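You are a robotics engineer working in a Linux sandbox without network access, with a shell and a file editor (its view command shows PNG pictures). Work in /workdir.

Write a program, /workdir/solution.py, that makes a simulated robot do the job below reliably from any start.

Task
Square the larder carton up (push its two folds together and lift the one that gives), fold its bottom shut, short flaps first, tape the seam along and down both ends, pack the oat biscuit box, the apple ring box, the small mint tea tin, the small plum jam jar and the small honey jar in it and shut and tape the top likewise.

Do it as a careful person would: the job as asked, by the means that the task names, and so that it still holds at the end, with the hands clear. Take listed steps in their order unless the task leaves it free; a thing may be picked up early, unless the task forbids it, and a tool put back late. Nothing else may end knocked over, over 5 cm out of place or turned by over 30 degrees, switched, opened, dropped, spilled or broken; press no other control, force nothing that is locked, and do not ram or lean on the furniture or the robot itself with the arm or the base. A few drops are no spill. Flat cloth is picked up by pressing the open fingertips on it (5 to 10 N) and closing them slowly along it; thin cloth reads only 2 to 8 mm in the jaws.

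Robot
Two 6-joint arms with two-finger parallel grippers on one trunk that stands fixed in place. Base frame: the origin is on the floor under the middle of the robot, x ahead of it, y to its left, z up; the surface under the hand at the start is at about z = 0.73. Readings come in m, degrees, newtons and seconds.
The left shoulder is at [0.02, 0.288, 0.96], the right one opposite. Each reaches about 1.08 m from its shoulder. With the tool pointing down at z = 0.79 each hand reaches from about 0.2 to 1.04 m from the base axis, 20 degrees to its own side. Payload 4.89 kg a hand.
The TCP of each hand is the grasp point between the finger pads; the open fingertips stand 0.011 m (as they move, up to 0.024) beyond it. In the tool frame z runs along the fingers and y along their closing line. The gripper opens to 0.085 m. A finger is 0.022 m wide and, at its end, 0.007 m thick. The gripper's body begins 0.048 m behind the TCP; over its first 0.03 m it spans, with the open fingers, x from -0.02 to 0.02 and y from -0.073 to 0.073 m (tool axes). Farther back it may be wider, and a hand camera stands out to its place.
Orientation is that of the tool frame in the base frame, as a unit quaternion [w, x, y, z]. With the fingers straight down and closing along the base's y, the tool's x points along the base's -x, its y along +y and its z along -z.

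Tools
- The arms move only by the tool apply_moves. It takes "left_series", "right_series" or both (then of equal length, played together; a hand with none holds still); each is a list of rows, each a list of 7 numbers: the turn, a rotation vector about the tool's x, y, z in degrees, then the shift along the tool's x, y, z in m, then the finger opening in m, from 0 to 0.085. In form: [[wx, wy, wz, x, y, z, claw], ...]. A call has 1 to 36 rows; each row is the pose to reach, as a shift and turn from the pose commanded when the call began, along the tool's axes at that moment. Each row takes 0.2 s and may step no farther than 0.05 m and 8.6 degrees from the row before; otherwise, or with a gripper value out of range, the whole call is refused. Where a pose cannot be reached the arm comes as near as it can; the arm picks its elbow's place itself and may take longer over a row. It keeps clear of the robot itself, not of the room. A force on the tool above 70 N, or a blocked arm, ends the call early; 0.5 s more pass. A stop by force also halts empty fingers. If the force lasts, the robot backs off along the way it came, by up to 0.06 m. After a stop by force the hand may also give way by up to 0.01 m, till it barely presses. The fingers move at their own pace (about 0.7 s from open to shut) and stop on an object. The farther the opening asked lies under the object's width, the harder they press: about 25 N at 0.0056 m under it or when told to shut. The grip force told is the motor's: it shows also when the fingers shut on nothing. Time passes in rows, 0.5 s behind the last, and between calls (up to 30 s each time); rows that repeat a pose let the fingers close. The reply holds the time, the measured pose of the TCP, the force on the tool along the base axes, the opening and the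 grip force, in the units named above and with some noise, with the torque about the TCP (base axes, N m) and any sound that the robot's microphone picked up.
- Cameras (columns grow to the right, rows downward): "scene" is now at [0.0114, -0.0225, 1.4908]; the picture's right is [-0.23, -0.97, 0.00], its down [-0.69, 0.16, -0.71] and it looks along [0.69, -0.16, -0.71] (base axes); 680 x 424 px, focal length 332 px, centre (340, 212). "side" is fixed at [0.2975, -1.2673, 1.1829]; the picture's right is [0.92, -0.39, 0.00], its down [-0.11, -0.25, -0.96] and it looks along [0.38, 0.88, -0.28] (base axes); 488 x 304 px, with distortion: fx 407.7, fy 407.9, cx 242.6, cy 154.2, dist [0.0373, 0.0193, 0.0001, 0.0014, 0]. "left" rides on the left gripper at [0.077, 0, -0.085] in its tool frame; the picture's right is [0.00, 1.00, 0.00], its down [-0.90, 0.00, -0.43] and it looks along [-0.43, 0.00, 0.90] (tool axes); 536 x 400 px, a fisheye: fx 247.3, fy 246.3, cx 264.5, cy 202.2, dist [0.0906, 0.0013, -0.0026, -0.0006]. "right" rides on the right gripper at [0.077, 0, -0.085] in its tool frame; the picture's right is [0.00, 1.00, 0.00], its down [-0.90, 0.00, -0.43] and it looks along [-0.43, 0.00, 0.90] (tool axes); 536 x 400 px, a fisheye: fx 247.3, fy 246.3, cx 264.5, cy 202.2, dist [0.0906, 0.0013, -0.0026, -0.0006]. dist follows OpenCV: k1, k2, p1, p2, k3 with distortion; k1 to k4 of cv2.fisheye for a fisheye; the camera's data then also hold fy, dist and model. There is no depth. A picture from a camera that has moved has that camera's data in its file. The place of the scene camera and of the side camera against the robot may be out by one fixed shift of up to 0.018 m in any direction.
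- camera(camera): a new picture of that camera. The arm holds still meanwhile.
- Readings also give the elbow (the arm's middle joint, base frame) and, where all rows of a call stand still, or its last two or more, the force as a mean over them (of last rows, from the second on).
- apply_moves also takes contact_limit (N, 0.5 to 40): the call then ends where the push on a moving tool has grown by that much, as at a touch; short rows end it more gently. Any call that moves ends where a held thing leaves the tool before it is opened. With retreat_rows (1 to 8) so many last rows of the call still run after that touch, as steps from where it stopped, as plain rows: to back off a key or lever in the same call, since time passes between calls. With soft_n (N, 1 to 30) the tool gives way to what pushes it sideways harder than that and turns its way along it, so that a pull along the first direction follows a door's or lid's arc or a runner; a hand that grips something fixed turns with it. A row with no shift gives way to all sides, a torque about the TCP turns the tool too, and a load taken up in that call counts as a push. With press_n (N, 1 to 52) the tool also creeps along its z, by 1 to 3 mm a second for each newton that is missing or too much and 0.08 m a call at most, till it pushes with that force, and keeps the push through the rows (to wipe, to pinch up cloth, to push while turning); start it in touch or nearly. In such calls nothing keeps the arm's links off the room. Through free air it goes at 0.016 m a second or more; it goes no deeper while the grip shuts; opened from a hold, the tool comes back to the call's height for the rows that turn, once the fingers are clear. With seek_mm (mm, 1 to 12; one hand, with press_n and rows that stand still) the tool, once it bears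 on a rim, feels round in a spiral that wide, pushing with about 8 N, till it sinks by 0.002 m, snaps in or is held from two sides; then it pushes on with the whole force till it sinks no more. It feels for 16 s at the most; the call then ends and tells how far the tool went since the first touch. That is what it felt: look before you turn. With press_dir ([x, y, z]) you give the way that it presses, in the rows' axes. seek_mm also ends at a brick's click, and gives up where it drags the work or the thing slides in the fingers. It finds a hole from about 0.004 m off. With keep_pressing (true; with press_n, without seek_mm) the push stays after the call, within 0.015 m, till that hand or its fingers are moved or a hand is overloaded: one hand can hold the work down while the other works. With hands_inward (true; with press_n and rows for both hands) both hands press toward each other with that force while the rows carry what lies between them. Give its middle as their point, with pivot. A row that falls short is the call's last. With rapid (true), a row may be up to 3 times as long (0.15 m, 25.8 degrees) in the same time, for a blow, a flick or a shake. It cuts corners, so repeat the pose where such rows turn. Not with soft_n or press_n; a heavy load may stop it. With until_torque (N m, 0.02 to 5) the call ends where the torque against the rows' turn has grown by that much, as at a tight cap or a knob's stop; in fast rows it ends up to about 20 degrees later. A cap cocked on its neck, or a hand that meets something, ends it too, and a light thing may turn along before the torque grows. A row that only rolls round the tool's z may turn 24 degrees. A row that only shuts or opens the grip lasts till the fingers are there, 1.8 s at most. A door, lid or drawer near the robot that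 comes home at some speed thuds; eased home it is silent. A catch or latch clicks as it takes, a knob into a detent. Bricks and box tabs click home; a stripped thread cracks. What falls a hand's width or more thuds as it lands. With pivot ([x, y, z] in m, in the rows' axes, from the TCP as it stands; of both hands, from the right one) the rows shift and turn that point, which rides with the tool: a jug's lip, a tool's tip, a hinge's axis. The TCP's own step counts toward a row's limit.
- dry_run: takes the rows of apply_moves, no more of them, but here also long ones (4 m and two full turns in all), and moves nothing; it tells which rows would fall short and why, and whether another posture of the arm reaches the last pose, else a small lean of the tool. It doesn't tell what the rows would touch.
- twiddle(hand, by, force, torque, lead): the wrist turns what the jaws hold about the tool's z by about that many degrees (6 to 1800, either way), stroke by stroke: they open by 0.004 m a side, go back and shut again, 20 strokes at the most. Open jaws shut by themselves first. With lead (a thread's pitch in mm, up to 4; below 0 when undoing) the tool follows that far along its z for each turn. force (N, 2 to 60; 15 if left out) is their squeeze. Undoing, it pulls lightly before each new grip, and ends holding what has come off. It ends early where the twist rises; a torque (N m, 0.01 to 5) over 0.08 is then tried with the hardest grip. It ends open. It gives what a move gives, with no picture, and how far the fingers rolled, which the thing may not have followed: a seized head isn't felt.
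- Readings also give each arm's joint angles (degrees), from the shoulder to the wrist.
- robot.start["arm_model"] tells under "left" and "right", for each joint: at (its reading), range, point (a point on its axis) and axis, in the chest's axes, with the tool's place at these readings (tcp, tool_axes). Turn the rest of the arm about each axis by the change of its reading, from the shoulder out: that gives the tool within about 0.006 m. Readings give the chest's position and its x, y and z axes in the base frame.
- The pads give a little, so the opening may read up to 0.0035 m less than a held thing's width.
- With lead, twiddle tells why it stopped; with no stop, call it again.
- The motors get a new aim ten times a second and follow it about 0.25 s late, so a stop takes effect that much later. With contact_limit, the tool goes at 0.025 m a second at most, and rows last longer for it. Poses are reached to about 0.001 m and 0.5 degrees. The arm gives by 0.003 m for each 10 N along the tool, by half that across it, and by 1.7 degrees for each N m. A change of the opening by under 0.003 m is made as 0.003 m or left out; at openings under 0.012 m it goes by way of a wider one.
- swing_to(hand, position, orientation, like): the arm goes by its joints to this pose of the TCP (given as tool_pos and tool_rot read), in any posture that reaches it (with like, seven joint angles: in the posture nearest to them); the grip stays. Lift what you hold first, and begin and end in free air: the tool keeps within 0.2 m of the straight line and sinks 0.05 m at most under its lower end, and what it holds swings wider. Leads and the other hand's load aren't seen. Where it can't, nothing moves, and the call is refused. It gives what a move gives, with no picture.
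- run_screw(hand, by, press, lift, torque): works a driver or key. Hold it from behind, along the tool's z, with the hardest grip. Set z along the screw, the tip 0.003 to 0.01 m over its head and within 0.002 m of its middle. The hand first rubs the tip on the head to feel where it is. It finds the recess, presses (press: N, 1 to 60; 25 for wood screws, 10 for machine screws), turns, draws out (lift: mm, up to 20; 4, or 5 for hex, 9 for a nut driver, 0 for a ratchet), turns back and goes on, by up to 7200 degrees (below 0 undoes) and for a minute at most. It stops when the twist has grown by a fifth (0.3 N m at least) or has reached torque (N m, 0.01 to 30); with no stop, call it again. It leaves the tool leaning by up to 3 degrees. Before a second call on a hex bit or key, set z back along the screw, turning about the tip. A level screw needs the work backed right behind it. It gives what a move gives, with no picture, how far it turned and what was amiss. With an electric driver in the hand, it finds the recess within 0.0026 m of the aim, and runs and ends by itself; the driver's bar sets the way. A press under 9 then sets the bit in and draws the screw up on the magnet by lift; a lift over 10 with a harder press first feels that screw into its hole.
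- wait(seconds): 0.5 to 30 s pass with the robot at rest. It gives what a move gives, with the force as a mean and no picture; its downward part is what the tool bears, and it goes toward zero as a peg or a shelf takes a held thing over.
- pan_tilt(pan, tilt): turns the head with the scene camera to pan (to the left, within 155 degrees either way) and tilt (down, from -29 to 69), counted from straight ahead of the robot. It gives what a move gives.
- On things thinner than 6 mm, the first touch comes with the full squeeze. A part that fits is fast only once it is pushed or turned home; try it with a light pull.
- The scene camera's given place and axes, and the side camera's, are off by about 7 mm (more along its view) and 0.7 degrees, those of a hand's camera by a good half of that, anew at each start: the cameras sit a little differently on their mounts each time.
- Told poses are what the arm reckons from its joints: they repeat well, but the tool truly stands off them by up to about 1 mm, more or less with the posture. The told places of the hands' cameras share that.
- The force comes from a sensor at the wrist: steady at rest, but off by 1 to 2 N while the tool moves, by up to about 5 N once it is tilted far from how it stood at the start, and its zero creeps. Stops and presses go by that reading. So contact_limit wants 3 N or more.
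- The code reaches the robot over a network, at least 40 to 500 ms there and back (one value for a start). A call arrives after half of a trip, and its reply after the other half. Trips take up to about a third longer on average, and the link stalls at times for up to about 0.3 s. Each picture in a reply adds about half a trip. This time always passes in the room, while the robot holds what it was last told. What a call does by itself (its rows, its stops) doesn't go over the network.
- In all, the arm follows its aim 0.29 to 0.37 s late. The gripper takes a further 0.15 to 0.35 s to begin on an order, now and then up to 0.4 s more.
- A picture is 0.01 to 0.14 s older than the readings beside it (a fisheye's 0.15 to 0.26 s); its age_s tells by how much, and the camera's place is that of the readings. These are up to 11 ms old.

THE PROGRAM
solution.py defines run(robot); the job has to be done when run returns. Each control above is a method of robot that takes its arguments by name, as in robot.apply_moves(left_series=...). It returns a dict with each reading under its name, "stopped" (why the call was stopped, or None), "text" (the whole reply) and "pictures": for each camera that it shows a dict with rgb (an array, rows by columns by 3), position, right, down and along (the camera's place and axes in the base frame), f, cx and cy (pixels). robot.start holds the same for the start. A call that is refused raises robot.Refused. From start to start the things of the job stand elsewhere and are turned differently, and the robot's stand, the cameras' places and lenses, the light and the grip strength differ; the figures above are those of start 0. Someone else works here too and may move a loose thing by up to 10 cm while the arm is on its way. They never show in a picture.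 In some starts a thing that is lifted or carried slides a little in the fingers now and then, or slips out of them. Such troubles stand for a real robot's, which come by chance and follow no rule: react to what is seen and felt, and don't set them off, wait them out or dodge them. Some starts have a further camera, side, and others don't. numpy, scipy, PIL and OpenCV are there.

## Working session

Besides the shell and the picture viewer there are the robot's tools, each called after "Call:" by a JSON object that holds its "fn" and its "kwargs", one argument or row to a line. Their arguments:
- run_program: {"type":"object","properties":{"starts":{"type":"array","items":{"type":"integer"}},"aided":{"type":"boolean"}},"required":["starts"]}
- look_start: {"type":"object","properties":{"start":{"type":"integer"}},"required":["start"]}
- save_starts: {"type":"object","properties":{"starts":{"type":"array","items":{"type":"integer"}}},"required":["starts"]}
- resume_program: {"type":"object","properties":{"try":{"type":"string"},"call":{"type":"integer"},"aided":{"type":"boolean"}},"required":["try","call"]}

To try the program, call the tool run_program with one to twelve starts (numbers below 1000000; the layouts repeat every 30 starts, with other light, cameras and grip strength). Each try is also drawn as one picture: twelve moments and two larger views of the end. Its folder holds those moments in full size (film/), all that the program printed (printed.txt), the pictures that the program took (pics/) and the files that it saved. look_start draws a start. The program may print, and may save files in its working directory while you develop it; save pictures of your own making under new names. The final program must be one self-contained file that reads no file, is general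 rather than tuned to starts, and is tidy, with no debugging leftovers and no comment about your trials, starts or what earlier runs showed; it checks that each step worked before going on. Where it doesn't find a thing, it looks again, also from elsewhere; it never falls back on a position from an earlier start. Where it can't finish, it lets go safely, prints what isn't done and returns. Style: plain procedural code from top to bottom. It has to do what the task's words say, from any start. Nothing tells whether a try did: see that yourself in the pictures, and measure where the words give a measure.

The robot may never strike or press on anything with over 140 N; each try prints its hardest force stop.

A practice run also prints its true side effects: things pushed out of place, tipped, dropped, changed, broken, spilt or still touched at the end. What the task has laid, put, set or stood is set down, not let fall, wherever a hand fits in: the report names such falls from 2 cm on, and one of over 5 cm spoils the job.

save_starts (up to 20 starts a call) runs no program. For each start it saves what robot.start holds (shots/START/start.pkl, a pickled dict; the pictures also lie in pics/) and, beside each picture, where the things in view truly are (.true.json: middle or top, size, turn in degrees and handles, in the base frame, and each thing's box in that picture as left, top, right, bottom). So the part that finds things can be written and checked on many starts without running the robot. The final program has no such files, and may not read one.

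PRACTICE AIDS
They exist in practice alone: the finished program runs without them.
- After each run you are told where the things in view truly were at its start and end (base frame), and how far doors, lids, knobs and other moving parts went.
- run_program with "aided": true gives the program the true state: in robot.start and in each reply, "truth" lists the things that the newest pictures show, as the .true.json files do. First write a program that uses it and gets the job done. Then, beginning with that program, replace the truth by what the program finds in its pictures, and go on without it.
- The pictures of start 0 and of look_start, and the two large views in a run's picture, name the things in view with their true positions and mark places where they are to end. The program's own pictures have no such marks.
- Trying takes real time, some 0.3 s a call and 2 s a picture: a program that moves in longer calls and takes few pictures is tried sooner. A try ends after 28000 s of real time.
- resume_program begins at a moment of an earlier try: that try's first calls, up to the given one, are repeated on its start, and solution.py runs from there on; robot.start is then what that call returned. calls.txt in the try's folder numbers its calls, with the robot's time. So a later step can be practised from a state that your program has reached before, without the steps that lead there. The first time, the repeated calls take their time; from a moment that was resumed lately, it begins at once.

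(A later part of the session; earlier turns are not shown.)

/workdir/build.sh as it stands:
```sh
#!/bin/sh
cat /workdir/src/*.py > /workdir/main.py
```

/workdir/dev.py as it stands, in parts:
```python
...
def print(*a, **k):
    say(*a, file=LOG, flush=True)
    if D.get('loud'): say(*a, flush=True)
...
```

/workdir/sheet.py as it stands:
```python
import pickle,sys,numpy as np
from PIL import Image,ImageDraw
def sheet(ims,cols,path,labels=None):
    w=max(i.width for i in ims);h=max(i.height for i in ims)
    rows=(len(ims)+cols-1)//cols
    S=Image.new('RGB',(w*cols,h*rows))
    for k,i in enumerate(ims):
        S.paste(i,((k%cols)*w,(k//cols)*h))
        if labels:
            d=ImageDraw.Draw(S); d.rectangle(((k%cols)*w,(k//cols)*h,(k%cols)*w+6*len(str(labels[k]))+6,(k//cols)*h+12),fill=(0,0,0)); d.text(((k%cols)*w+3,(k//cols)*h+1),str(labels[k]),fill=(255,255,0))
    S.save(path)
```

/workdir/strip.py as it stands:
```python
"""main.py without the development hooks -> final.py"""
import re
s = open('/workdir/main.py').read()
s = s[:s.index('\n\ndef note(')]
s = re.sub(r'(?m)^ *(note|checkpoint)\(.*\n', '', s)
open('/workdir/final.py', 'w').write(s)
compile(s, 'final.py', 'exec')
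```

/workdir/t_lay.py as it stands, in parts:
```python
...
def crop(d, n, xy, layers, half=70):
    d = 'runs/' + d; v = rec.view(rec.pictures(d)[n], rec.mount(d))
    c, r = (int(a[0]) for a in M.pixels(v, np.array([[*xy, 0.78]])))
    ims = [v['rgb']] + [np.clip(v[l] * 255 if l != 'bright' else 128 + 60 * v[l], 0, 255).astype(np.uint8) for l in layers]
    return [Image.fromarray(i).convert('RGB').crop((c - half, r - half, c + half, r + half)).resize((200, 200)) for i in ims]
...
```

```bash
cd /workdir && cat > /tmp/s.py <<'E'
import sys; sys.path.insert(0,'/workdir')
from sheet import sheet
from PIL import Image
d='/workdir/runs/089_start181/pics/'
n=['289_scene','292_scene','290_left','293_left']
sheet([(Image.open(d+x+'.png').convert('RGB').crop((190,90,458,290)) if 'scene' in x else Image.open(d+x+'.png').convert('RGB')).resize((536,400)) for x in n],2,'/tmp/v.png',n)
E
python /tmp/s.py; export OMP_NUM_THREADS=1; ./build.sh && python strip.py && cat fakeall.sh && time sh fakeall.sh >/dev/null 2>&1; grep -ciE 'cannot|!!|error' /tmp/fake.txt; wc -l /tmp/fake.txt; diff final.py runs/088_start181/solution.py | head -120
```

```text
#!/bin/sh
seq 0 29 | xargs -P 2 -n 3 python3 fake.py > /tmp/fake.txt 2>&1
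python3 - <<'E'
import re
t=open('/tmp/fake.txt').read()
b=sorted(re.split(r'(?m)^(?=--- )',t)[1:], key=lambda x:int(x.split()[1]))
print(re.sub(r' +',' ',''.join(x if x.count('\n')>1 else x.replace('\n',' ') for x in b).replace('-45. ','').replace('work ',''))[:7000])
E
0
39 /tmp/fake.txt
1354,1365d1353
< def clearance(points, name):
<     """How far these points are from the leaflet, the carton and the goods but this one."""
<     gaps = [np.hypot(distance_to(STATE['table']['leaflet'], points), np.maximum(0, points[:, 2] - TABLE - 0.27))]
<     carton = {'pose': STATE['carton'], 'size': A([2 * HALF_X + 0.016, 2 * HALF_Y + 0.016, 0.18]), 'stand': 0, 'turn': 90}
<     for other in [carton] + [other for other in STATE['goods'].values() if other['name'] != name]:
<         local = np.abs((points - placed([0, 0, 0], other['pose'])) @ rot(UP, other['pose'][2]))
<         if not other['turn']:
<             local = np.outer(np.hypot(local[:, 0], local[:, 1]), X) + local * UP
<         gaps.append(np.linalg.norm(np.maximum(local - other['size'] * [0.5, 0.5, 1] - other['stand'] * UP, 0), axis=1))
<     return np.min(gaps, axis=0)
< 
< 
1367c1355
<     """The least gap from the hand and the arm to the table and to all on it but this one of the goods."""
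---
>     """The least gap from the hand and the arm to the table, the carton, the leaflet and the goods but this one."""
1374,1375c1362,1370
<     gaps = np.minimum(clearance(points, name), np.append([1] * 12, points[12:, 2] - TABLE - BOARD / 2))
<     return np.min(gaps - np.append(np.zeros(len(own)), [0.056, 0.04, 0.04, 0.04] * 8))
---
>     gaps = [np.hypot(distance_to(STATE['table']['leaflet'], points), np.maximum(0, points[:, 2] - TABLE - 0.27)),
>             np.append([1] * 12, points[12:, 2] - TABLE - BOARD / 2)]
>     carton = {'pose': STATE['carton'], 'size': A([2 * HALF_X + 0.016, 2 * HALF_Y + 0.016, 0.18]), 'stand': 0, 'turn': 90}
>     for other in [carton] + [other for other in STATE['goods'].values() if other['name'] != name]:
>         local = np.abs((points - placed([0, 0, 0], other['pose'])) @ rot(UP, other['pose'][2]))
>         if not other['turn']:
>             local = np.outer(np.hypot(local[:, 0], local[:, 1]), X) + local * UP
>         gaps.append(np.linalg.norm(np.maximum(local - other['size'] * [0.5, 0.5, 1] - other['stand'] * UP, 0), axis=1))
>     return np.min(np.min(gaps, axis=0) - np.append(np.zeros(len(own)), [0.056, 0.04, 0.04, 0.04] * 8))
1522,1563d1516
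< def fingertip_on(thing, shift):
<     """The hand and its aim, as upright as has room, to rest the shut fingertips on a thing and draw it by this shift; or None."""
<     top = placed([0, 0, thing['stand'] + thing['size'][2]], thing['pose']) - 0.01 * unit(shift)
<     for lean, hand, heading, camera in product((5, 20, 35, 50), BASE, range(0, 360, 30), (1, -1)):
<         out = rot(UP, heading) @ X
<         aim = tip_at(top, frame(sin(lean) * out - cos(lean) * UP, camera * out), 0, (-0.011 * camera, 0))
<         way = [shifted(aim, LIFT * UP), aim, shifted(aim, shift), shifted(aim, shift + LIFT * UP)]
<         if reaches(hand, *way) and all(room(hand, passed, thing['name']) > 0.005 for passed in way):
<             return hand, aim
<     return None
< 
< 
< def draw_along(hand, aim, shift):
<     """Feel for the top of a thing at this aim and draw it over the table under a light press."""
<     travel(hand, shifted(aim, LIFT * UP))
<     move(hand, shifted(aim, 0.015 * UP), step=0.015, hold=2)
<     if not nudge(hand, -0.03 * UP, step=0.002, touch=4):
<         raise Failed('no top is felt under the fingertips')
<     axes = STATE[hand][1]
<     rows = [[0, 0, 0, *(share * shift @ axes).tolist(), 0] for share in np.clip(np.linspace(-0.2, 1.1, 24), 0, 1)]
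<     STATE['reply'] = STATE['robot'].apply_moves(**{hand + '_series': rows}, press_n=5, press_dir=(-UP @ axes).tolist())
<     STATE[hand] = read_aim(hand)
<     nudge(hand, LIFT * UP, step=0.015)
<     park('left')
< 
< 
< def draw_clear(thing):
<     """Where no grip has room, draw a thing a short way toward bare table where one has."""
<     name, pose = thing['name'], thing['pose']
<     table = table_map(next(scene_views()))
<     foot = box([-1, 0, 1], [-1, 0, 1], [0]) * (thing['size'] / 2 - 0.008)
<     for far, yaw in product(np.linspace(0.07, 0.19, 6), range(0, 360, 30)):
<         ahead = rot(UP, pose[2] + yaw) @ X
<         path = np.linspace(pose, pose + far * ahead, 12)
<         free = distance_to(~table['bare'], placed(foot, path[-1])).min() > 0.015 and all(clearance(placed(foot, place), name).all() for place in path)
<         if free and any(grips(hand, dict(thing, pose=path[-1], stand=0), 0.01, range(-64, 65, 8), PLAIN) for hand in BASE):
<             way = fingertip_on(thing, 0.07 * ahead)
<             if way:
<                 STATE['last seen'][name] = pose + 0.07 * ahead
<                 return draw_along(*way, 0.07 * ahead)
< 
< 
1584,1585d1536
<         else:
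<             draw_clear(thing)
real	3m58.296s
user	7m38.646s
sys	0m1.589s
```

View /tmp/v.png

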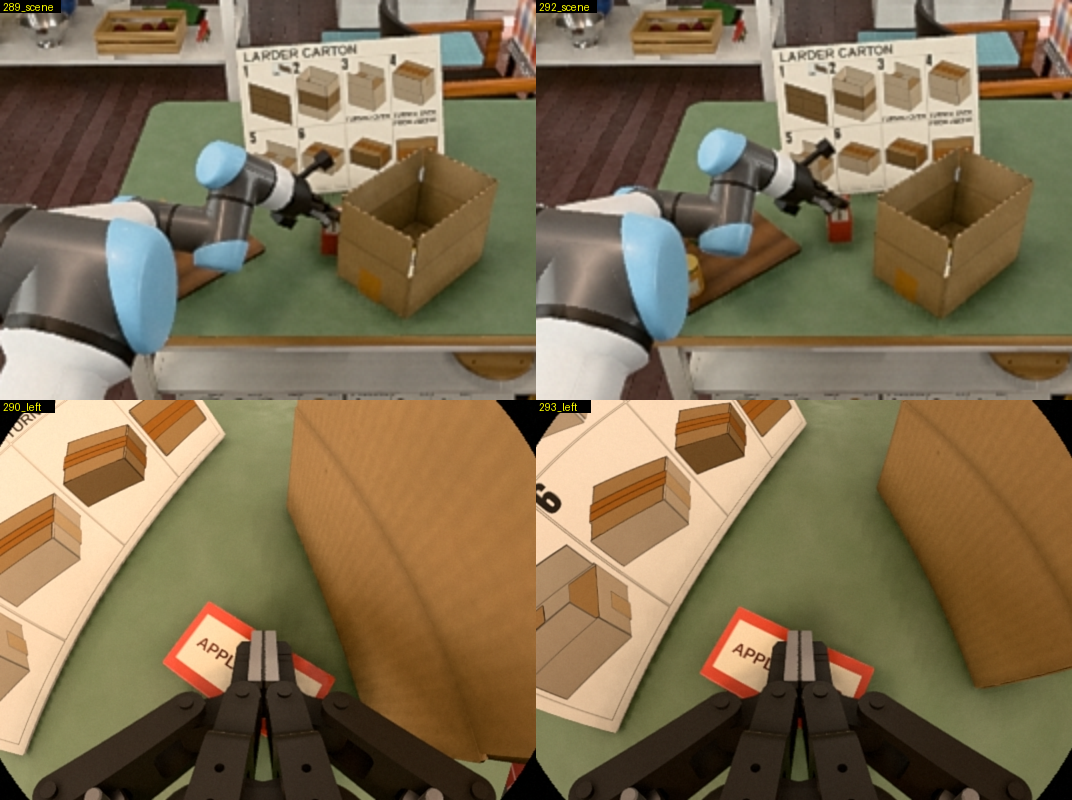

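```bash
cd /workdir && cp final.py solution.py && mkdir -p src_090 && cp src/*.py src_090/ && grep -nE "note\(|checkpoint|open\(|/workdir" solution.py; python -c "import solution; print('ok')"
```

```text
1644:def lower_and_open(hand):
ok
```

Call:
{"fn": "run_program", "kwargs": {
  "starts": [184,185,186,187,188,189,190,191,193,194,195,196]
}}

```text
start 184: the program ran to its end; ended at 1361 s after 382 calls; force stops 0; side effects: none; picture: runs/090_start184/film.png
truly, at the start (base frame, m): larder carton middle [0.662, -0.151, 0.732], turned -100.0 degrees; oat biscuit box middle [0.805, 0.152, 0.761], turned 103.0 degrees; larder carton inside top [0.618, -0.143, 0.808], turned -100.0 degrees; apple ring box middle [0.722, 0.111, 0.765], turned 103.0 degrees; small mint tea tin middle [0.828, 0.05, 0.774], turned 103.0 degrees; small plum jam jar middle [0.912, 0.084, 0.771], turned 103.0 degrees; small honey jar middle [0.891, 0.177, 0.771], turned 103.0 degrees; larder carton back wall middle [0.637, -0.299, 0.741], turned to 178.0 degrees (shut 90.0, open 0.0); larder carton right wall middle [0.631, -0.333, 0.734], turned to 2.0 degrees (shut 90.0, open 0.0); larder carton back bottom flap middle [0.549, -0.283, 0.741], turned to 0.0 degrees (shut 90.0, open 0.0); larder carton right bottom flap middle [0.547, -0.319, 0.734], turned to -0.0 degrees (shut 90.0, open 0.0); larder carton back top flap middle [0.724, -0.314, 0.741], turned to 0.0 degrees (shut 90.0, open 0.0); larder carton right top flap middle [0.714, -0.348, 0.734], turned to -0.0 degrees (shut 90.0, open 0.0); larder goods board middle [0.814, 0.111, 0.735], turned 103.0 degrees; larder carton front bottom flap middle [0.575, -0.136, 0.732], turned to 0.0 degrees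 (shut 90.0, open 0.0); larder carton left wall middle [0.668, -0.116, 0.738], turned to 2.0 degrees (shut 90.0, open 0.0)
truly, at the end (base frame, m): larder carton middle [0.696, -0.129, 0.782], turned -45.0 degrees; oat biscuit box middle [0.588, -0.168, 0.758], turned 135.0 degrees; larder carton inside top [0.641, -0.183, 0.738], turned -45.0 degrees; apple ring box middle [0.653, -0.248, 0.762], turned -47.0 degrees; small mint tea tin middle [0.658, -0.166, 0.767], turned -45.0 degrees; small plum jam jar middle [0.618, -0.111, 0.768], turned -153.0 degrees; small honey jar middle [0.708, -0.209, 0.768], turned 13.0 degrees
truly, parts that move: larder carton back wall turns from 90 (shut) to 0 (open) degrees: 178 at the start, 45 to 178 on the way, 90.3 at the end; larder carton right wall turns from 90 (shut) to 0 (open) degrees: 2 at the start, 2 to 135 on the way, 89.7 at the end; larder carton back bottom flap turns from 90 (shut) to 0 (open) degrees: 0 at the start, -4.9 to 90.3 on the way, 90 at the end; larder carton right bottom flap turns from 90 (shut) to 0 (open) degrees: -0 at the start, -0 to 116.7 on the way, 89.7 at the end; larder carton back top flap turns from 90 (shut) to 0 (open) degrees: 0 at the start, -4.9 to 90.3 on the way, 90.2 at the end; larder carton right top flap turns from 90 (shut) to 0 (open) degrees: -0 at the start, -0 to 112 on the way, 90 at the end; larder carton front bottom flap turns from 90 (shut) to 0 (open) degrees: 0 at the start, 0 to 90.3 on the way, 90 at the end; larder carton left wall turns from 90 (shut) to 0 (open) degrees: 2 at the start, 2 to 135 on the way, 89.7 at the end
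The carton is packed and taped shut.

start 185: the program ran to its end; ended at 1480 s after 414 calls; force stops 0; side effects: none; picture: runs/090_start185/film.png
truly, at the start (base frame, m): larder carton middle [0.79, -0.235, 0.732], turned -90.0 degrees; oat biscuit box middle [0.875, 0.082, 0.761], turned 170.0 degrees; larder carton inside top [0.745, -0.235, 0.808], turned -90.0 degrees; apple ring box middle [0.881, -0.01, 0.765], turned 170.0 degrees; small mint tea tin middle [0.977, 0.064, 0.774], turned 170.0 degrees; small plum jam jar middle [0.979, 0.155, 0.771], turned 170.0 degrees; small honey jar middle [0.884, 0.172, 0.771], turned 170.0 degrees; larder carton front bottom flap middle [0.701, -0.235, 0.732], turned to 0.0 degrees (shut 90.0, open 0.0); larder carton back bottom flap middle [0.701, -0.385, 0.741], turned to 0.0 degrees (shut 90.0, open 0.0); larder carton left bottom flap middle [0.705, -0.2, 0.738], turned to 0.0 degrees (shut 90.0, open 0.0); larder carton right bottom flap middle [0.705, -0.42, 0.734], turned to -0.0 degrees (shut 90.0, open 0.0); larder carton left wall middle [0.79, -0.2, 0.738], turned to 2.0 degrees (shut 90.0, open 0.0); larder carton back wall middle [0.79, -0.385, 0.741], turned to 178.0 degrees (shut 90.0, open 0.0); larder carton right wall middle [0.79, -0.42, 0.734], turned to 2.0 degrees (shut 90.0, open 0.0); larder carton left top flap middle [0.875, -0.2, 0.738], turned to 0.0 degrees (shut 90.0, open 0.0); larder carton front top flap middle [0.879, -0.235, 0.732], turned to 0.0 degrees (shut 90.0, open 0.0)
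truly, at the end (base frame, m): larder carton middle [0.833, -0.225, 0.782], turned -45.0 degrees; oat biscuit box middle [0.727, -0.268, 0.758], turned -45.0 degrees; larder carton inside top [0.779, -0.279, 0.738], turned -45.0 degrees; apple ring box middle [0.791, -0.342, 0.762], turned 135.0 degrees; small mint tea tin middle [0.802, -0.259, 0.767], turned 46.0 degrees; small plum jam jar middle [0.753, -0.213, 0.768], turned -83.0 degrees; small honey jar middle [0.846, -0.304, 0.768], turned 102.0 degrees
truly, parts that move: larder carton front bottom flap turns from 90 (shut) to 0 (open) degrees: 0 at the start, 0 to 90.3 on the way, 90 at the end; larder carton back bottom flap turns from 90 (shut) to 0 (open) degrees: 0 at the start, -7.4 to 90.3 on the way, 90 at the end; larder carton left bottom flap turns from 90 (shut) to 0 (open) degrees: 0 at the start, 0 to 125 on the way, 89.7 at the end; larder carton right bottom flap turns from 90 (shut) to 0 (open) degrees: -0 at the start, -0 to 114.1 on the way, 89.7 at the end; larder carton left wall turns from 90 (shut) to 0 (open) degrees: 2 at the start, 2 to 135 on the way, 89.9 at the end; larder carton back wall turns from 90 (shut) to 0 (open) degrees: 178 at the start, 45 to 178 on the way, 90.1 at the end; larder carton right wall turns from 90 (shut) to 0 (open) degrees: 2 at the start, 2 to 135 on the way, 89.9 at the end; larder carton left top flap turns from 90 (shut) to 0 (open) degrees: 0 at the start, 0 to 112.1 on the way, 90 at the end
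The carton is packed and taped shut.

start 186: the program ran to its end; ended at 1708 s after 457 calls; force stops 0; side effects: none; picture: runs/090_start186/film.png
truly, at the start (base frame, m): larder carton middle [0.74, -0.135, 0.732], turned -90.0 degrees; oat biscuit box middle [0.851, 0.246, 0.761], turned 142.0 degrees; larder carton inside top [0.695, -0.135, 0.808], turned -90.0 degrees; apple ring box middle [0.813, 0.161, 0.765], turned 142.0 degrees; small mint tea tin middle [0.933, 0.182, 0.774], turned 142.0 degrees; small plum jam jar middle [0.977, 0.261, 0.771], turned 142.0 degrees; small honey jar middle [0.901, 0.32, 0.771], turned 142.0 degrees; larder carton back bottom flap middle [0.651, -0.285, 0.741], turned to 0.0 degrees (shut 90.0, open 0.0); larder goods board middle [0.884, 0.22, 0.735], turned 142.0 degrees; larder carton right bottom flap middle [0.655, -0.32, 0.734], turned to -0.0 degrees (shut 90.0, open 0.0); larder carton front bottom flap middle [0.651, -0.135, 0.732], turned to 0.0 degrees (shut 90.0, open 0.0); larder carton back wall middle [0.74, -0.285, 0.741], turned to 178.0 degrees (shut 90.0, open 0.0); larder carton left bottom flap middle [0.655, -0.1, 0.738], turned to 0.0 degrees (shut 90.0, open 0.0); larder carton right wall middle [0.74, -0.32, 0.734], turned to 2.0 degrees (shut 90.0, open 0.0); larder carton left wall middle [0.74, -0.1, 0.738], turned to 2.0 degrees (shut 90.0, open 0.0); larder carton back top flap middle [0.829, -0.285, 0.741], turned to 0.0 degrees (shut 90.0, open 0.0)
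truly, at the end (base frame, m): larder carton middle [0.794, -0.126, 0.782], turned -45.0 degrees; oat biscuit box middle [0.686, -0.165, 0.758], turned -46.0 degrees; larder carton inside top [0.74, -0.18, 0.738], turned -45.0 degrees; apple ring box middle [0.749, -0.244, 0.762], turned 135.0 degrees; small mint tea tin middle [0.766, -0.156, 0.767], turned 135.0 degrees; small plum jam jar middle [0.717, -0.114, 0.768], turned -68.0 degrees; small honey jar middle [0.808, -0.208, 0.768], turned 111.0 degrees
truly, parts that move: larder carton back bottom flap turns from 90 (shut) to 0 (open) degrees: 0 at the start, -7.2 to 90.3 on the way, 90 at the end; larder carton right bottom flap turns from 90 (shut) to 0 (open) degrees: -0 at the start, -0 to 114.1 on the way, 89.7 at the end; larder carton front bottom flap turns from 90 (shut) to 0 (open) degrees: 0 at the start, -1 to 90.3 on the way, 90 at the end; larder carton back wall turns from 90 (shut) to 0 (open) degrees: 178 at the start, 45 to 178 on the way, 90.2 at the end; larder carton left bottom flap turns from 90 (shut) to 0 (open) degrees: 0 at the start, 0 to 125.9 on the way, 89.7 at the end; larder carton right wall turns from 90 (shut) to 0 (open) degrees: 2 at the start, 2 to 135 on the way, 89.8 at the end; larder carton left wall turns from 90 (shut) to 0 (open) degrees: 2 at the start, 2 to 135 on the way, 89.8 at the end; larder carton back top flap turns from 90 (shut) to 0 (open) degrees: 0 at the start, -7.1 to 90.3 on the way, 90.2 at the end
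pack the oat biscuit box: the fingers met something on the way to the oat biscuit box
The carton is packed and taped shut.

start 187: the program ran to its end; ended at 1508 s after 383 calls; force stops 0; side effects: none; picture: runs/090_start187/film.png
truly, at the start (base frame, m): oat biscuit box middle [0.87, 0.003, 0.761], turned 1.0 degrees; larder carton inside top [0.818, -0.302, 0.808], turned -95.0 degrees; apple ring box middle [0.847, 0.093, 0.765], turned 1.0 degrees; small mint tea tin middle [0.766, 0.002, 0.774], turned 1.0 degrees; small plum jam jar middle [0.781, -0.088, 0.771], turned 1.0 degrees; small honey jar middle [0.877, -0.087, 0.771], turned 1.0 degrees; larder carton back bottom flap middle [0.76, -0.447, 0.741], turned to 0.0 degrees (shut 90.0, open 0.0); larder carton right bottom flap middle [0.761, -0.482, 0.734], turned to -0.0 degrees (shut 90.0, open 0.0); larder goods board middle [0.828, 0.003, 0.735], turned 1.0 degrees; larder carton front bottom flap middle [0.774, -0.298, 0.732], turned to 0.0 degrees (shut 90.0, open 0.0); larder carton back wall middle [0.848, -0.455, 0.741], turned to 178.0 degrees (shut 90.0, open 0.0); larder carton right wall middle [0.845, -0.49, 0.734], turned to 2.0 degrees (shut 90.0, open 0.0); larder carton left bottom flap middle [0.781, -0.263, 0.738], turned to 0.0 degrees (shut 90.0, open 0.0)
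truly, at the end (base frame, m): larder carton middle [0.926, -0.277, 0.782], turned -49.0 degrees; oat biscuit box middle [0.812, -0.311, 0.758], turned 131.0 degrees; larder carton inside top [0.868, -0.327, 0.738], turned -49.0 degrees; apple ring box middle [0.879, -0.393, 0.762], turned -50.0 degrees; small mint tea tin middle [0.896, -0.304, 0.767], turned 132.0 degrees; small plum jam jar middle [0.846, -0.257, 0.768], turned 117.0 degrees; small honey jar middle [0.936, -0.357, 0.768], turned -63.0 degrees
truly, parts that move: larder carton back bottom flap turns from 90 (shut) to 0 (open) degrees: 0 at the start, -6 to 90.3 on the way, 90 at the end; larder carton right bottom flap turns from 90 (shut) to 0 (open) degrees: -0 at the start, -0 to 127.1 on the way, 89.7 at the end; larder carton front bottom flap turns from 90 (shut) to 0 (open) degrees: 0 at the start, -0.7 to 90.3 on the way, 90 at the end; larder carton back wall turns from 90 (shut) to 0 (open) degrees: 178 at the start, 45 to 178 on the way, 91.4 at the end; larder carton right wall turns from 90 (shut) to 0 (open) degrees: 2 at the start, 2 to 135 on the way, 88.6 at the end; larder carton left bottom flap turns from 90 (shut) to 0 (open) degrees: 0 at the start, 0 to 111.7 on the way, 89.7 at the end; larder carton back top flap turns from 90 (shut) to 0 (open) degrees: 0 at the start, -4.8 to 90.3 on the way, 90.2 at the end; larder carton front top flap turns from 90 (shut) to 0 (open) degrees: 0 at the start, 0 to 90.3 on the way, 90.3 at the end
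pack the mint tea tin: it slipped out of the fingers
The carton is packed and taped shut.

start 188: the program ran to its end; ended at 1433 s after 412 calls; force stops 0; side effects: none; picture: runs/090_start188/film.png
truly, at the start (base frame, m): oat biscuit box middle [0.852, 0.181, 0.761], turned 98.0 degrees; larder carton inside top [0.797, -0.162, 0.808], turned -109.0 degrees; apple ring box middle [0.766, 0.147, 0.765], turned 98.0 degrees; small mint tea tin middle [0.867, 0.078, 0.774], turned 98.0 degrees; small plum jam jar middle [0.954, 0.104, 0.771], turned 98.0 degrees; small honey jar middle [0.941, 0.199, 0.771], turned 98.0 degrees; larder carton back bottom flap middle [0.706, -0.289, 0.741], turned to 0.0 degrees (shut 90.0, open 0.0); larder carton right bottom flap middle [0.698, -0.323, 0.734], turned to -0.0 degrees (shut 90.0, open 0.0); larder carton front bottom flap middle [0.755, -0.147, 0.732], turned to 0.0 degrees (shut 90.0, open 0.0); larder carton left bottom flap middle [0.771, -0.115, 0.738], turned to 0.0 degrees (shut 90.0, open 0.0); larder carton back wall middle [0.79, -0.318, 0.741], turned to 178.0 degrees (shut 90.0, open 0.0); larder carton right wall middle [0.778, -0.351, 0.734], turned to 2.0 degrees (shut 90.0, open 0.0); larder carton left wall middle [0.851, -0.143, 0.738], turned to 2.0 degrees (shut 90.0, open 0.0); larder goods board middle [0.858, 0.139, 0.735], turned 98.0 degrees
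truly, at the end (base frame, m): larder carton middle [0.842, -0.183, 0.782], turned -45.0 degrees; oat biscuit box middle [0.735, -0.224, 0.758], turned -45.0 degrees; larder carton inside top [0.788, -0.237, 0.738], turned -45.0 degrees; apple ring box middle [0.8, -0.301, 0.762], turned -43.0 degrees; small mint tea tin middle [0.814, -0.214, 0.767], turned 45.0 degrees; small plum jam jar middle [0.762, -0.172, 0.768], turned -146.0 degrees; small honey jar middle [0.855, -0.263, 0.768], turned 33.0 degrees
truly, parts that move: larder carton back bottom flap turns from 90 (shut) to 0 (open) degrees: 0 at the start, -7.7 to 90.3 on the way, 90 at the end; larder carton right bottom flap turns from 90 (shut) to 0 (open) degrees: -0 at the start, -0 to 112.6 on the way, 89.7 at the end; larder carton front bottom flap turns from 90 (shut) to 0 (open) degrees: 0 at the start, 0 to 90.3 on the way, 90 at the end; larder carton left bottom flap turns from 90 (shut) to 0 (open) degrees: 0 at the start, 0 to 130.6 on the way, 89.7 at the end; larder carton back wall turns from 90 (shut) to 0 (open) degrees: 178 at the start, 45 to 178 on the way, 90.4 at the end; larder carton right wall turns from 90 (shut) to 0 (open) degrees: 2 at the start, 2 to 135 on the way, 89.6 at the end; larder carton left wall turns from 90 (shut) to 0 (open) degrees: 2 at the start, 2 to 135 on the way, 89.6 at the end; larder carton back top flap turns from 90 (shut) to 0 (open) degrees: 0 at the start, -7.1 to 90.3 on the way, 90.2 at the end
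The carton is packed and taped shut.

start 189: the program ran to its end; ended at 1551 s after 429 calls; force stops 0; side effects: none; picture: runs/090_start189/film.png
truly, at the start (base frame, m): larder carton middle [0.749, -0.113, 0.732], turned -57.0 degrees; oat biscuit box middle [0.817, 0.235, 0.761], turned 94.0 degrees; larder carton inside top [0.711, -0.137, 0.808], turned -57.0 degrees; apple ring box middle [0.728, 0.207, 0.765], turned 94.0 degrees; small mint tea tin middle [0.824, 0.131, 0.774], turned 94.0 degrees; small plum jam jar middle [0.912, 0.152, 0.771], turned 94.0 degrees; small honey jar middle [0.906, 0.247, 0.771], turned 94.0 degrees; larder carton back bottom flap middle [0.755, -0.287, 0.741], turned to 0.0 degrees (shut 90.0, open 0.0); larder carton front bottom flap middle [0.674, -0.161, 0.732], turned to 0.0 degrees (shut 90.0, open 0.0); larder carton right bottom flap middle [0.777, -0.315, 0.734], turned to -0.0 degrees (shut 90.0, open 0.0); larder carton left bottom flap middle [0.658, -0.129, 0.738], turned to 0.0 degrees (shut 90.0, open 0.0); larder carton back wall middle [0.829, -0.239, 0.741], turned to 178.0 degrees (shut 90.0, open 0.0); larder carton right wall middle [0.848, -0.269, 0.734], turned to 2.0 degrees (shut 90.0, open 0.0); larder carton left wall middle [0.73, -0.083, 0.738], turned to 2.0 degrees (shut 90.0, open 0.0); larder goods board middle [0.819, 0.193, 0.735], turned 94.0 degrees; larder carton back top flap middle [0.904, -0.191, 0.741], turned to 0.0 degrees (shut 90.0, open 0.0)
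truly, at the end (base frame, m): larder carton middle [0.794, -0.134, 0.782], turned -45.0 degrees; oat biscuit box middle [0.685, -0.173, 0.758], turned 134.0 degrees; larder carton inside top [0.74, -0.189, 0.738], turned -45.0 degrees; apple ring box middle [0.756, -0.253, 0.762], turned -46.0 degrees; small mint tea tin middle [0.763, -0.162, 0.767], turned 44.0 degrees; small plum jam jar middle [0.714, -0.118, 0.768], turned -147.0 degrees; small honey jar middle [0.809, -0.216, 0.768], turned 31.0 degrees
truly, parts that move: larder carton back bottom flap turns from 90 (shut) to 0 (open) degrees: 0 at the start, -6.8 to 90.3 on the way, 90 at the end; larder carton front bottom flap turns from 90 (shut) to 0 (open) degrees: 0 at the start, 0 to 90.3 on the way, 90 at the end; larder carton right bottom flap turns from 90 (shut) to 0 (open) degrees: -0 at the start, -0 to 113.6 on the way, 89.7 at the end; larder carton left bottom flap turns from 90 (shut) to 0 (open) degrees: 0 at the start, 0 to 128.6 on the way, 89.7 at the end; larder carton back wall turns from 90 (shut) to 0 (open) degrees: 178 at the start, 45 to 178 on the way, 90.2 at the end; larder carton right wall turns from 90 (shut) to 0 (open) degrees: 2 at the start, 2 to 135 on the way, 89.8 at the end; larder carton left wall turns from 90 (shut) to 0 (open) degrees: 2 at the start, 2 to 135 on the way, 89.8 at the end; larder carton back top flap turns from 90 (shut) to 0 (open) degrees: 0 at the start, -5.7 to 90.3 on the way, 90.2 at the end
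pack the plum jam jar: the fingers met something on the way to the plum jam jar
The carton is packed and taped shut.

start 190: the program ran to its end; ended at 1528 s after 417 calls; force stops 0; side effects: none; picture: runs/090_start190/film.png
truly, at the start (base frame, m): larder carton middle [0.841, -0.201, 0.732], turned -71.0 degrees; oat biscuit box middle [0.931, 0.129, 0.761], turned 13.0 degrees; larder carton inside top [0.799, -0.216, 0.808], turned -71.0 degrees; apple ring box middle [0.888, 0.211, 0.765], turned 13.0 degrees; small mint tea tin middle [0.83, 0.104, 0.774], turned 13.0 degrees; small plum jam jar middle [0.864, 0.02, 0.771], turned 13.0 degrees; small honey jar middle [0.958, 0.042, 0.771], turned 13.0 degrees; larder carton left bottom flap middle [0.749, -0.195, 0.738], turned to 0.0 degrees (shut 90.0, open 0.0); larder carton front bottom flap middle [0.757, -0.23, 0.732], turned to 0.0 degrees (shut 90.0, open 0.0); larder goods board middle [0.89, 0.119, 0.735], turned 13.0 degrees; larder carton back bottom flap middle [0.805, -0.372, 0.741], turned to 0.0 degrees (shut 90.0, open 0.0); larder carton left wall middle [0.83, -0.168, 0.738], turned to 2.0 degrees (shut 90.0, open 0.0); larder carton right bottom flap middle [0.819, -0.404, 0.734], turned to -0.0 degrees (shut 90.0, open 0.0); larder carton back wall middle [0.889, -0.344, 0.741], turned to 178.0 degrees (shut 90.0, open 0.0)
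truly, at the end (base frame, m): larder carton middle [0.838, -0.179, 0.782], turned -45.0 degrees; oat biscuit box middle [0.73, -0.217, 0.758], turned 135.0 degrees; larder carton inside top [0.784, -0.234, 0.738], turned -45.0 degrees; apple ring box middle [0.798, -0.298, 0.762], turned -47.0 degrees; small mint tea tin middle [0.807, -0.209, 0.767], turned -46.0 degrees; small plum jam jar middle [0.757, -0.162, 0.768], turned 133.0 degrees; small honey jar middle [0.856, -0.259, 0.768], turned -59.0 degrees
truly, parts that move: larder carton left bottom flap turns from 90 (shut) to 0 (open) degrees: 0 at the start, 0 to 129 on the way, 89.7 at the end; larder carton front bottom flap turns from 90 (shut) to 0 (open) degrees: 0 at the start, -0.1 to 90.3 on the way, 90 at the end; larder carton back bottom flap turns from 90 (shut) to 0 (open) degrees: 0 at the start, -7.8 to 90.3 on the way, 90 at the end; larder carton left wall turns from 90 (shut) to 0 (open) degrees: 2 at the start, 2 to 134.8 on the way, 89 at the end; larder carton right bottom flap turns from 90 (shut) to 0 (open) degrees: -0 at the start, -0 to 114.4 on the way, 89.7 at the end; larder carton back wall turns from 90 (shut) to 0 (open) degrees: 178 at the start, 45.2 to 178 on the way, 91 at the end; larder carton back top flap turns from 90 (shut) to 0 (open) degrees: 0 at the start, -7 to 90.3 on the way, 90.2 at the end; larder carton front top flap turns from 90 (shut) to 0 (open) degrees: 0 at the start, 0 to 90.3 on the way, 90.3 at the end
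The carton is packed and taped shut.

start 191: the program ran to its end; ended at 1460 s after 411 calls; force stops 0; side effects: none; picture: runs/090_start191/film.png
truly, at the start (base frame, m): larder carton middle [0.787, -0.259, 0.732], turned -96.0 degrees; oat biscuit box middle [0.791, -0.007, 0.761], turned -116.0 degrees; larder carton inside top [0.742, -0.254, 0.808], turned -96.0 degrees; apple ring box middle [0.882, -0.027, 0.765], turned -116.0 degrees; small mint tea tin middle [0.837, 0.087, 0.774], turned -116.0 degrees; small plum jam jar middle [0.751, 0.114, 0.771], turned -116.0 degrees; small honey jar middle [0.708, 0.028, 0.771], turned -116.0 degrees; larder carton back bottom flap middle [0.682, -0.398, 0.741], turned to 0.0 degrees (shut 90.0, open 0.0); larder goods board middle [0.81, 0.031, 0.735], turned -116.0 degrees; larder carton right bottom flap middle [0.682, -0.434, 0.734], turned to -0.0 degrees (shut 90.0, open 0.0); larder carton front bottom flap middle [0.698, -0.249, 0.732], turned to 0.0 degrees (shut 90.0, open 0.0); larder carton left bottom flap middle [0.706, -0.215, 0.738], turned to 0.0 degrees (shut 90.0, open 0.0); larder carton back wall middle [0.77, -0.408, 0.741], turned to 178.0 degrees (shut 90.0, open 0.0); larder carton right wall middle [0.766, -0.443, 0.734], turned to 2.0 degrees (shut 90.0, open 0.0); larder carton left wall middle [0.791, -0.224, 0.738], turned to 2.0 degrees (shut 90.0, open 0.0); larder carton back top flap middle [0.859, -0.418, 0.741], turned to 0.0 degrees (shut 90.0, open 0.0)
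truly, at the end (base frame, m): larder carton middle [0.791, -0.252, 0.782], turned -45.0 degrees; oat biscuit box middle [0.683, -0.293, 0.758], turned 136.0 degrees; larder carton inside top [0.737, -0.307, 0.738], turned -45.0 degrees; apple ring box middle [0.749, -0.368, 0.762], turned 136.0 degrees; small mint tea tin middle [0.763, -0.281, 0.767], turned 136.0 degrees; small plum jam jar middle [0.714, -0.238, 0.768], turned -11.0 degrees; small honey jar middle [0.805, -0.328, 0.768], turned 169.0 degrees
truly, parts that move: larder carton back bottom flap turns from 90 (shut) to 0 (open) degrees: 0 at the start, -6.7 to 90.3 on the way, 90 at the end; larder carton right bottom flap turns from 90 (shut) to 0 (open) degrees: -0 at the start, -0 to 113.7 on the way, 89.7 at the end; larder carton front bottom flap turns from 90 (shut) to 0 (open) degrees: 0 at the start, 0 to 90.3 on the way, 90 at the end; larder carton left bottom flap turns from 90 (shut) to 0 (open) degrees: 0 at the start, 0 to 129.7 on the way, 89.7 at the end; larder carton back wall turns from 90 (shut) to 0 (open) degrees: 178 at the start, 45.2 to 178 on the way, 90.5 at the end; larder carton right wall turns from 90 (shut) to 0 (open) degrees: 2 at the start, 2 to 134.8 on the way, 89.5 at the end; larder carton left wall turns from 90 (shut) to 0 (open) degrees: 2 at the start, 2 to 134.8 on the way, 89.5 at the end; larder carton back top flap turns from 90 (shut) to 0 (open) degrees: 0 at the start, -6.3 to 90.3 on the way, 90.2 at the end
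tape the top: it slipped out of the fingers
The carton is packed and taped shut.

start 193: the program ran to its end; ended at 1326 s after 364 calls; force stops 0; side effects: none; picture: runs/090_start193/film.png
truly, at the start (base frame, m): larder carton middle [0.758, -0.179, 0.732], turned -99.0 degrees; oat biscuit box middle [0.738, 0.123, 0.761], turned -168.0 degrees; larder carton inside top [0.714, -0.172, 0.808], turned -99.0 degrees; apple ring box middle [0.779, 0.04, 0.765], turned -168.0 degrees; small mint tea tin middle [0.84, 0.145, 0.774], turned -168.0 degrees; small plum jam jar middle [0.807, 0.23, 0.771], turned -168.0 degrees; small honey jar middle [0.713, 0.21, 0.771], turned -168.0 degrees; larder carton back bottom flap middle [0.647, -0.313, 0.741], turned to 0.0 degrees (shut 90.0, open 0.0); larder carton right bottom flap middle [0.645, -0.349, 0.734], turned to -0.0 degrees (shut 90.0, open 0.0); larder carton back wall middle [0.735, -0.327, 0.741], turned to 178.0 degrees (shut 90.0, open 0.0); larder carton right wall middle [0.729, -0.362, 0.734], turned to 2.0 degrees (shut 90.0, open 0.0); larder carton front bottom flap middle [0.67, -0.165, 0.732], turned to 0.0 degrees (shut 90.0, open 0.0); larder goods board middle [0.779, 0.132, 0.735], turned -168.0 degrees; larder carton left bottom flap middle [0.679, -0.131, 0.738], turned to 0.0 degrees (shut 90.0, open 0.0); larder carton back top flap middle [0.822, -0.34, 0.741], turned to 0.0 degrees (shut 90.0, open 0.0); larder carton right top flap middle [0.813, -0.375, 0.734], turned to -0.0 degrees (shut 90.0, open 0.0)
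truly, at the end (base frame, m): larder carton middle [0.79, -0.211, 0.782], turned -45.0 degrees; oat biscuit box middle [0.685, -0.253, 0.758], turned -45.0 degrees; larder carton inside top [0.736, -0.265, 0.738], turned -45.0 degrees; apple ring box middle [0.75, -0.329, 0.762], turned 133.0 degrees; small mint tea tin middle [0.756, -0.249, 0.767], turned 135.0 degrees; small plum jam jar middle [0.708, -0.199, 0.768], turned -61.0 degrees; small honey jar middle [0.804, -0.29, 0.768], turned 123.0 degrees
truly, parts that move: larder carton back bottom flap turns from 90 (shut) to 0 (open) degrees: 0 at the start, -7.2 to 90.3 on the way, 90 at the end; larder carton right bottom flap turns from 90 (shut) to 0 (open) degrees: -0 at the start, -0 to 111.7 on the way, 89.7 at the end; larder carton back wall turns from 90 (shut) to 0 (open) degrees: 178 at the start, 45.1 to 178 on the way, 90.9 at the end; larder carton right wall turns from 90 (shut) to 0 (open) degrees: 2 at the start, 2 to 134.9 on the way, 89.1 at the end; larder carton front bottom flap turns from 90 (shut) to 0 (open) degrees: 0 at the start, 0 to 90.3 on the way, 90 at the end; larder carton left bottom flap turns from 90 (shut) to 0 (open) degrees: 0 at the start, 0 to 132.9 on the way, 89.7 at the end; larder carton back top flap turns from 90 (shut) to 0 (open) degrees: 0 at the start, -7.2 to 90.3 on the way, 90.2 at the end; larder carton right top flap turns from 90 (shut) to 0 (open) degrees: -0 at the start, -0 to 112 on the way, 90 at the end
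The carton is packed and taped shut.

start 194: the program ran to its end; ended at 1451 s after 376 calls; force stops 0; side effects: none; picture: runs/090_start194/film.png
truly, at the start (base frame, m): larder carton middle [0.822, -0.261, 0.732], turned -92.0 degrees; oat biscuit box middle [0.877, -0.007, 0.761], turned -123.0 degrees; larder carton inside top [0.778, -0.259, 0.808], turned -92.0 degrees; apple ring box middle [0.964, -0.038, 0.765], turned -123.0 degrees; small mint tea tin middle [0.934, 0.08, 0.774], turned -123.0 degrees; small plum jam jar middle [0.851, 0.117, 0.771], turned -123.0 degrees; small honey jar middle [0.799, 0.037, 0.771], turned -123.0 degrees; larder carton back bottom flap middle [0.727, -0.407, 0.741], turned to 0.0 degrees (shut 90.0, open 0.0); larder carton right bottom flap middle [0.729, -0.442, 0.734], turned to -0.0 degrees (shut 90.0, open 0.0); larder carton front bottom flap middle [0.734, -0.257, 0.732], turned to 0.0 degrees (shut 90.0, open 0.0); larder carton left bottom flap middle [0.739, -0.222, 0.738], turned to 0.0 degrees (shut 90.0, open 0.0); larder carton back wall middle [0.816, -0.411, 0.741], turned to 178.0 degrees (shut 90.0, open 0.0); larder carton left wall middle [0.824, -0.226, 0.738], turned to 2.0 degrees (shut 90.0, open 0.0); larder carton back top flap middle [0.904, -0.415, 0.741], turned to 0.0 degrees (shut 90.0, open 0.0); larder carton front top flap middle [0.911, -0.265, 0.732], turned to 0.0 degrees (shut 90.0, open 0.0); larder carton left top flap middle [0.909, -0.23, 0.738], turned to 0.0 degrees (shut 90.0, open 0.0)
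truly, at the end (base frame, m): larder carton middle [0.84, -0.171, 0.782], turned -45.0 degrees; oat biscuit box middle [0.733, -0.214, 0.758], turned -45.0 degrees; larder carton inside top [0.786, -0.225, 0.738], turned -45.0 degrees; apple ring box middle [0.798, -0.29, 0.762], turned 133.0 degrees; small mint tea tin middle [0.814, -0.203, 0.767], turned 135.0 degrees; small plum jam jar middle [0.764, -0.155, 0.768], turned -19.0 degrees; small honey jar middle [0.859, -0.247, 0.768], turned 163.0 degrees
truly, parts that move: larder carton back bottom flap turns from 90 (shut) to 0 (open) degrees: 0 at the start, -7.4 to 90.3 on the way, 90 at the end; larder carton right bottom flap turns from 90 (shut) to 0 (open) degrees: -0 at the start, -0 to 114.6 on the way, 89.7 at the end; larder carton front bottom flap turns from 90 (shut) to 0 (open) degrees: 0 at the start, 0 to 90.3 on the way, 90 at the end; larder carton left bottom flap turns from 90 (shut) to 0 (open) degrees: 0 at the start, 0 to 129.5 on the way, 89.7 at the end; larder carton back wall turns from 90 (shut) to 0 (open) degrees: 178 at the start, 45 to 178 on the way, 91.1 at the end; larder carton left wall turns from 90 (shut) to 0 (open) degrees: 2 at the start, 2 to 135 on the way, 88.9 at the end; larder carton back top flap turns from 90 (shut) to 0 (open) degrees: 0 at the start, -6.5 to 90.3 on the way, 90.2 at the end; larder carton front top flap turns from 90 (shut) to 0 (open) degrees: 0 at the start, 0 to 90.3 on the way, 90.3 at the end
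The carton is packed and taped shut.

start 195: the program ran to its end; ended at 1362 s after 365 calls; force stops 0; side effects: none; picture: runs/090_start195/film.png
truly, at the start (base frame, m): larder carton middle [0.766, -0.133, 0.732], turned -67.0 degrees; oat biscuit box middle [0.817, 0.2, 0.761], turned 32.0 degrees; larder carton inside top [0.725, -0.15, 0.808], turned -67.0 degrees; apple ring box middle [0.751, 0.264, 0.765], turned 32.0 degrees; small mint tea tin middle [0.729, 0.145, 0.774], turned 32.0 degrees; small plum jam jar middle [0.788, 0.076, 0.771], turned 32.0 degrees; small honey jar middle [0.87, 0.126, 0.771], turned 32.0 degrees; larder carton back bottom flap middle [0.742, -0.305, 0.741], turned to 0.0 degrees (shut 90.0, open 0.0); larder carton right bottom flap middle [0.759, -0.336, 0.734], turned to -0.0 degrees (shut 90.0, open 0.0); larder carton back wall middle [0.824, -0.271, 0.741], turned to 178.0 degrees (shut 90.0, open 0.0); larder carton front bottom flap middle [0.684, -0.167, 0.732], turned to 0.0 degrees (shut 90.0, open 0.0); larder carton left bottom flap middle [0.674, -0.133, 0.738], turned to 0.0 degrees (shut 90.0, open 0.0); larder carton back top flap middle [0.906, -0.236, 0.741], turned to 0.0 degrees (shut 90.0, open 0.0); larder carton left wall middle [0.752, -0.1, 0.738], turned to 2.0 degrees (shut 90.0, open 0.0); blue tape gun middle [0.817, -0.584, 0.759], turned 3.0 degrees; larder carton front top flap middle [0.848, -0.098, 0.732], turned to 0.0 degrees (shut 90.0, open 0.0)
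truly, at the end (base frame, m): larder carton middle [0.832, -0.182, 0.782], turned -45.0 degrees; oat biscuit box middle [0.722, -0.219, 0.758], turned 135.0 degrees; larder carton inside top [0.777, -0.236, 0.738], turned -45.0 degrees; apple ring box middle [0.792, -0.303, 0.762], turned -45.0 degrees; small mint tea tin middle [0.804, -0.209, 0.767], turned 45.0 degrees; small plum jam jar middle [0.753, -0.164, 0.768], turned 137.0 degrees; small honey jar middle [0.85, -0.26, 0.768], turned -42.0 degrees
truly, parts that move: larder carton back bottom flap turns from 90 (shut) to 0 (open) degrees: 0 at the start, -5.5 to 90.3 on the way, 90 at the end; larder carton right bottom flap turns from 90 (shut) to 0 (open) degrees: -0 at the start, -0 to 112.7 on the way, 89.7 at the end; larder carton back wall turns from 90 (shut) to 0 (open) degrees: 178 at the start, 45 to 178 on the way, 90.7 at the end; larder carton front bottom flap turns from 90 (shut) to 0 (open) degrees: 0 at the start, 0 to 90.3 on the way, 90 at the end; larder carton left bottom flap turns from 90 (shut) to 0 (open) degrees: 0 at the start, 0 to 129 on the way, 89.7 at the end; larder carton back top flap turns from 90 (shut) to 0 (open) degrees: 0 at the start, -5.3 to 90.3 on the way, 90.2 at the end; larder carton left wall turns from 90 (shut) to 0 (open) degrees: 2 at the start, 2 to 135 on the way, 89.3 at the end; larder carton front top flap turns from 90 (shut) to 0 (open) degrees: 0 at the start, 0 to 90.3 on the way, 90.3 at the end
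The carton is packed and taped shut.

start 196: the program ran to its end; ended at 1767 s after 477 calls; force stops 0; side effects: none; picture: runs/090_start196/film.png
truly, at the start (base frame, m): larder carton middle [0.79, -0.135, 0.732], turned -90.0 degrees; oat biscuit box middle [0.812, 0.143, 0.761], turned -16.0 degrees; larder carton inside top [0.745, -0.135, 0.808], turned -90.0 degrees; apple ring box middle [0.817, 0.236, 0.765], turned -16.0 degrees; small mint tea tin middle [0.713, 0.173, 0.774], turned -16.0 degrees; small plum jam jar middle [0.701, 0.082, 0.771], turned -16.0 degrees; small honey jar middle [0.793, 0.055, 0.771], turned -16.0 degrees; larder carton front bottom flap middle [0.701, -0.135, 0.732], turned to 0.0 degrees (shut 90.0, open 0.0); larder carton left bottom flap middle [0.705, -0.1, 0.738], turned to 0.0 degrees (shut 90.0, open 0.0); larder carton back bottom flap middle [0.701, -0.285, 0.741], turned to 0.0 degrees (shut 90.0, open 0.0); larder goods board middle [0.772, 0.155, 0.735], turned -16.0 degrees; larder carton right bottom flap middle [0.705, -0.32, 0.734], turned to -0.0 degrees (shut 90.0, open 0.0); larder carton left wall middle [0.79, -0.1, 0.738], turned to 2.0 degrees (shut 90.0, open 0.0); larder carton back wall middle [0.79, -0.285, 0.741], turned to 178.0 degrees (shut 90.0, open 0.0)
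truly, at the end (base frame, m): larder carton middle [0.84, -0.172, 0.782], turned -45.0 degrees; oat biscuit box middle [0.733, -0.214, 0.758], turned 135.0 degrees; larder carton inside top [0.786, -0.226, 0.738], turned -45.0 degrees; apple ring box middle [0.799, -0.291, 0.762], turned -44.0 degrees; small mint tea tin middle [0.811, -0.204, 0.767], turned -45.0 degrees; small plum jam jar middle [0.765, -0.157, 0.768], turned 82.0 degrees; small honey jar middle [0.858, -0.25, 0.768], turned -92.0 degrees
truly, parts that move: larder carton front bottom flap turns from 90 (shut) to 0 (open) degrees: 0 at the start, 0 to 90.3 on the way, 90 at the end; larder carton left bottom flap turns from 90 (shut) to 0 (open) degrees: 0 at the start, 0 to 118.8 on the way, 89.7 at the end; larder carton back bottom flap turns from 90 (shut) to 0 (open) degrees: 0 at the start, -7.4 to 90.3 on the way, 90 at the end; larder carton right bottom flap turns from 90 (shut) to 0 (open) degrees: -0 at the start, -0 to 122.5 on the way, 89.7 at the end; larder carton left wall turns from 90 (shut) to 0 (open) degrees: 2 at the start, 2 to 135 on the way, 89.1 at the end; larder carton back wall turns from 90 (shut) to 0 (open) degrees: 178 at the start, 45 to 178 on the way, 90.9 at the end; larder carton front top flap turns from 90 (shut) to 0 (open) degrees: 0 at the start, 0 to 90.3 on the way, 90.3 at the end; larder carton left top flap turns from 90 (shut) to 0 (open) degrees: 0 at the start, 0 to 112 on the way, 90 at the end
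square the carton up: the carton had to be pushed clear of its neighbours first
tape the bottom: it slipped out of the fingers
tape the bottom: it slipped out of the fingers
The carton is packed and taped shut.
```

```bash
cd /workdir && cmp solution.py runs/090_start196/solution.py && echo "solution.py is the tried version"; ls runs/090_start184/film; cat > /tmp/s.py <<'E'
import sys,glob; sys.path.insert(0,'/workdir')
from sheet import sheet
from PIL import Image
ds=sorted(glob.glob('/workdir/runs/090_start*'))
ims=[Image.open(sorted(glob.glob(d+'/film/*'))[-1]).convert('RGB') for d in ds]
print(ims[0].size)
sheet([i.resize((640,int(640*i.height/i.width))) for i in ims],3,'/tmp/v.png',[d[-3:] for d in ds])
E
python /tmp/s.py
```

```text
solution.py is the tried version
00_0s.png
01_38s.png
02_77s.png
03_120s.png
04_190s.png
05_296s.png
06_482s.png
07_693s.png
08_856s.png
09_967s.png
10_1194s.png
11_1361s.png
(640, 400)
```

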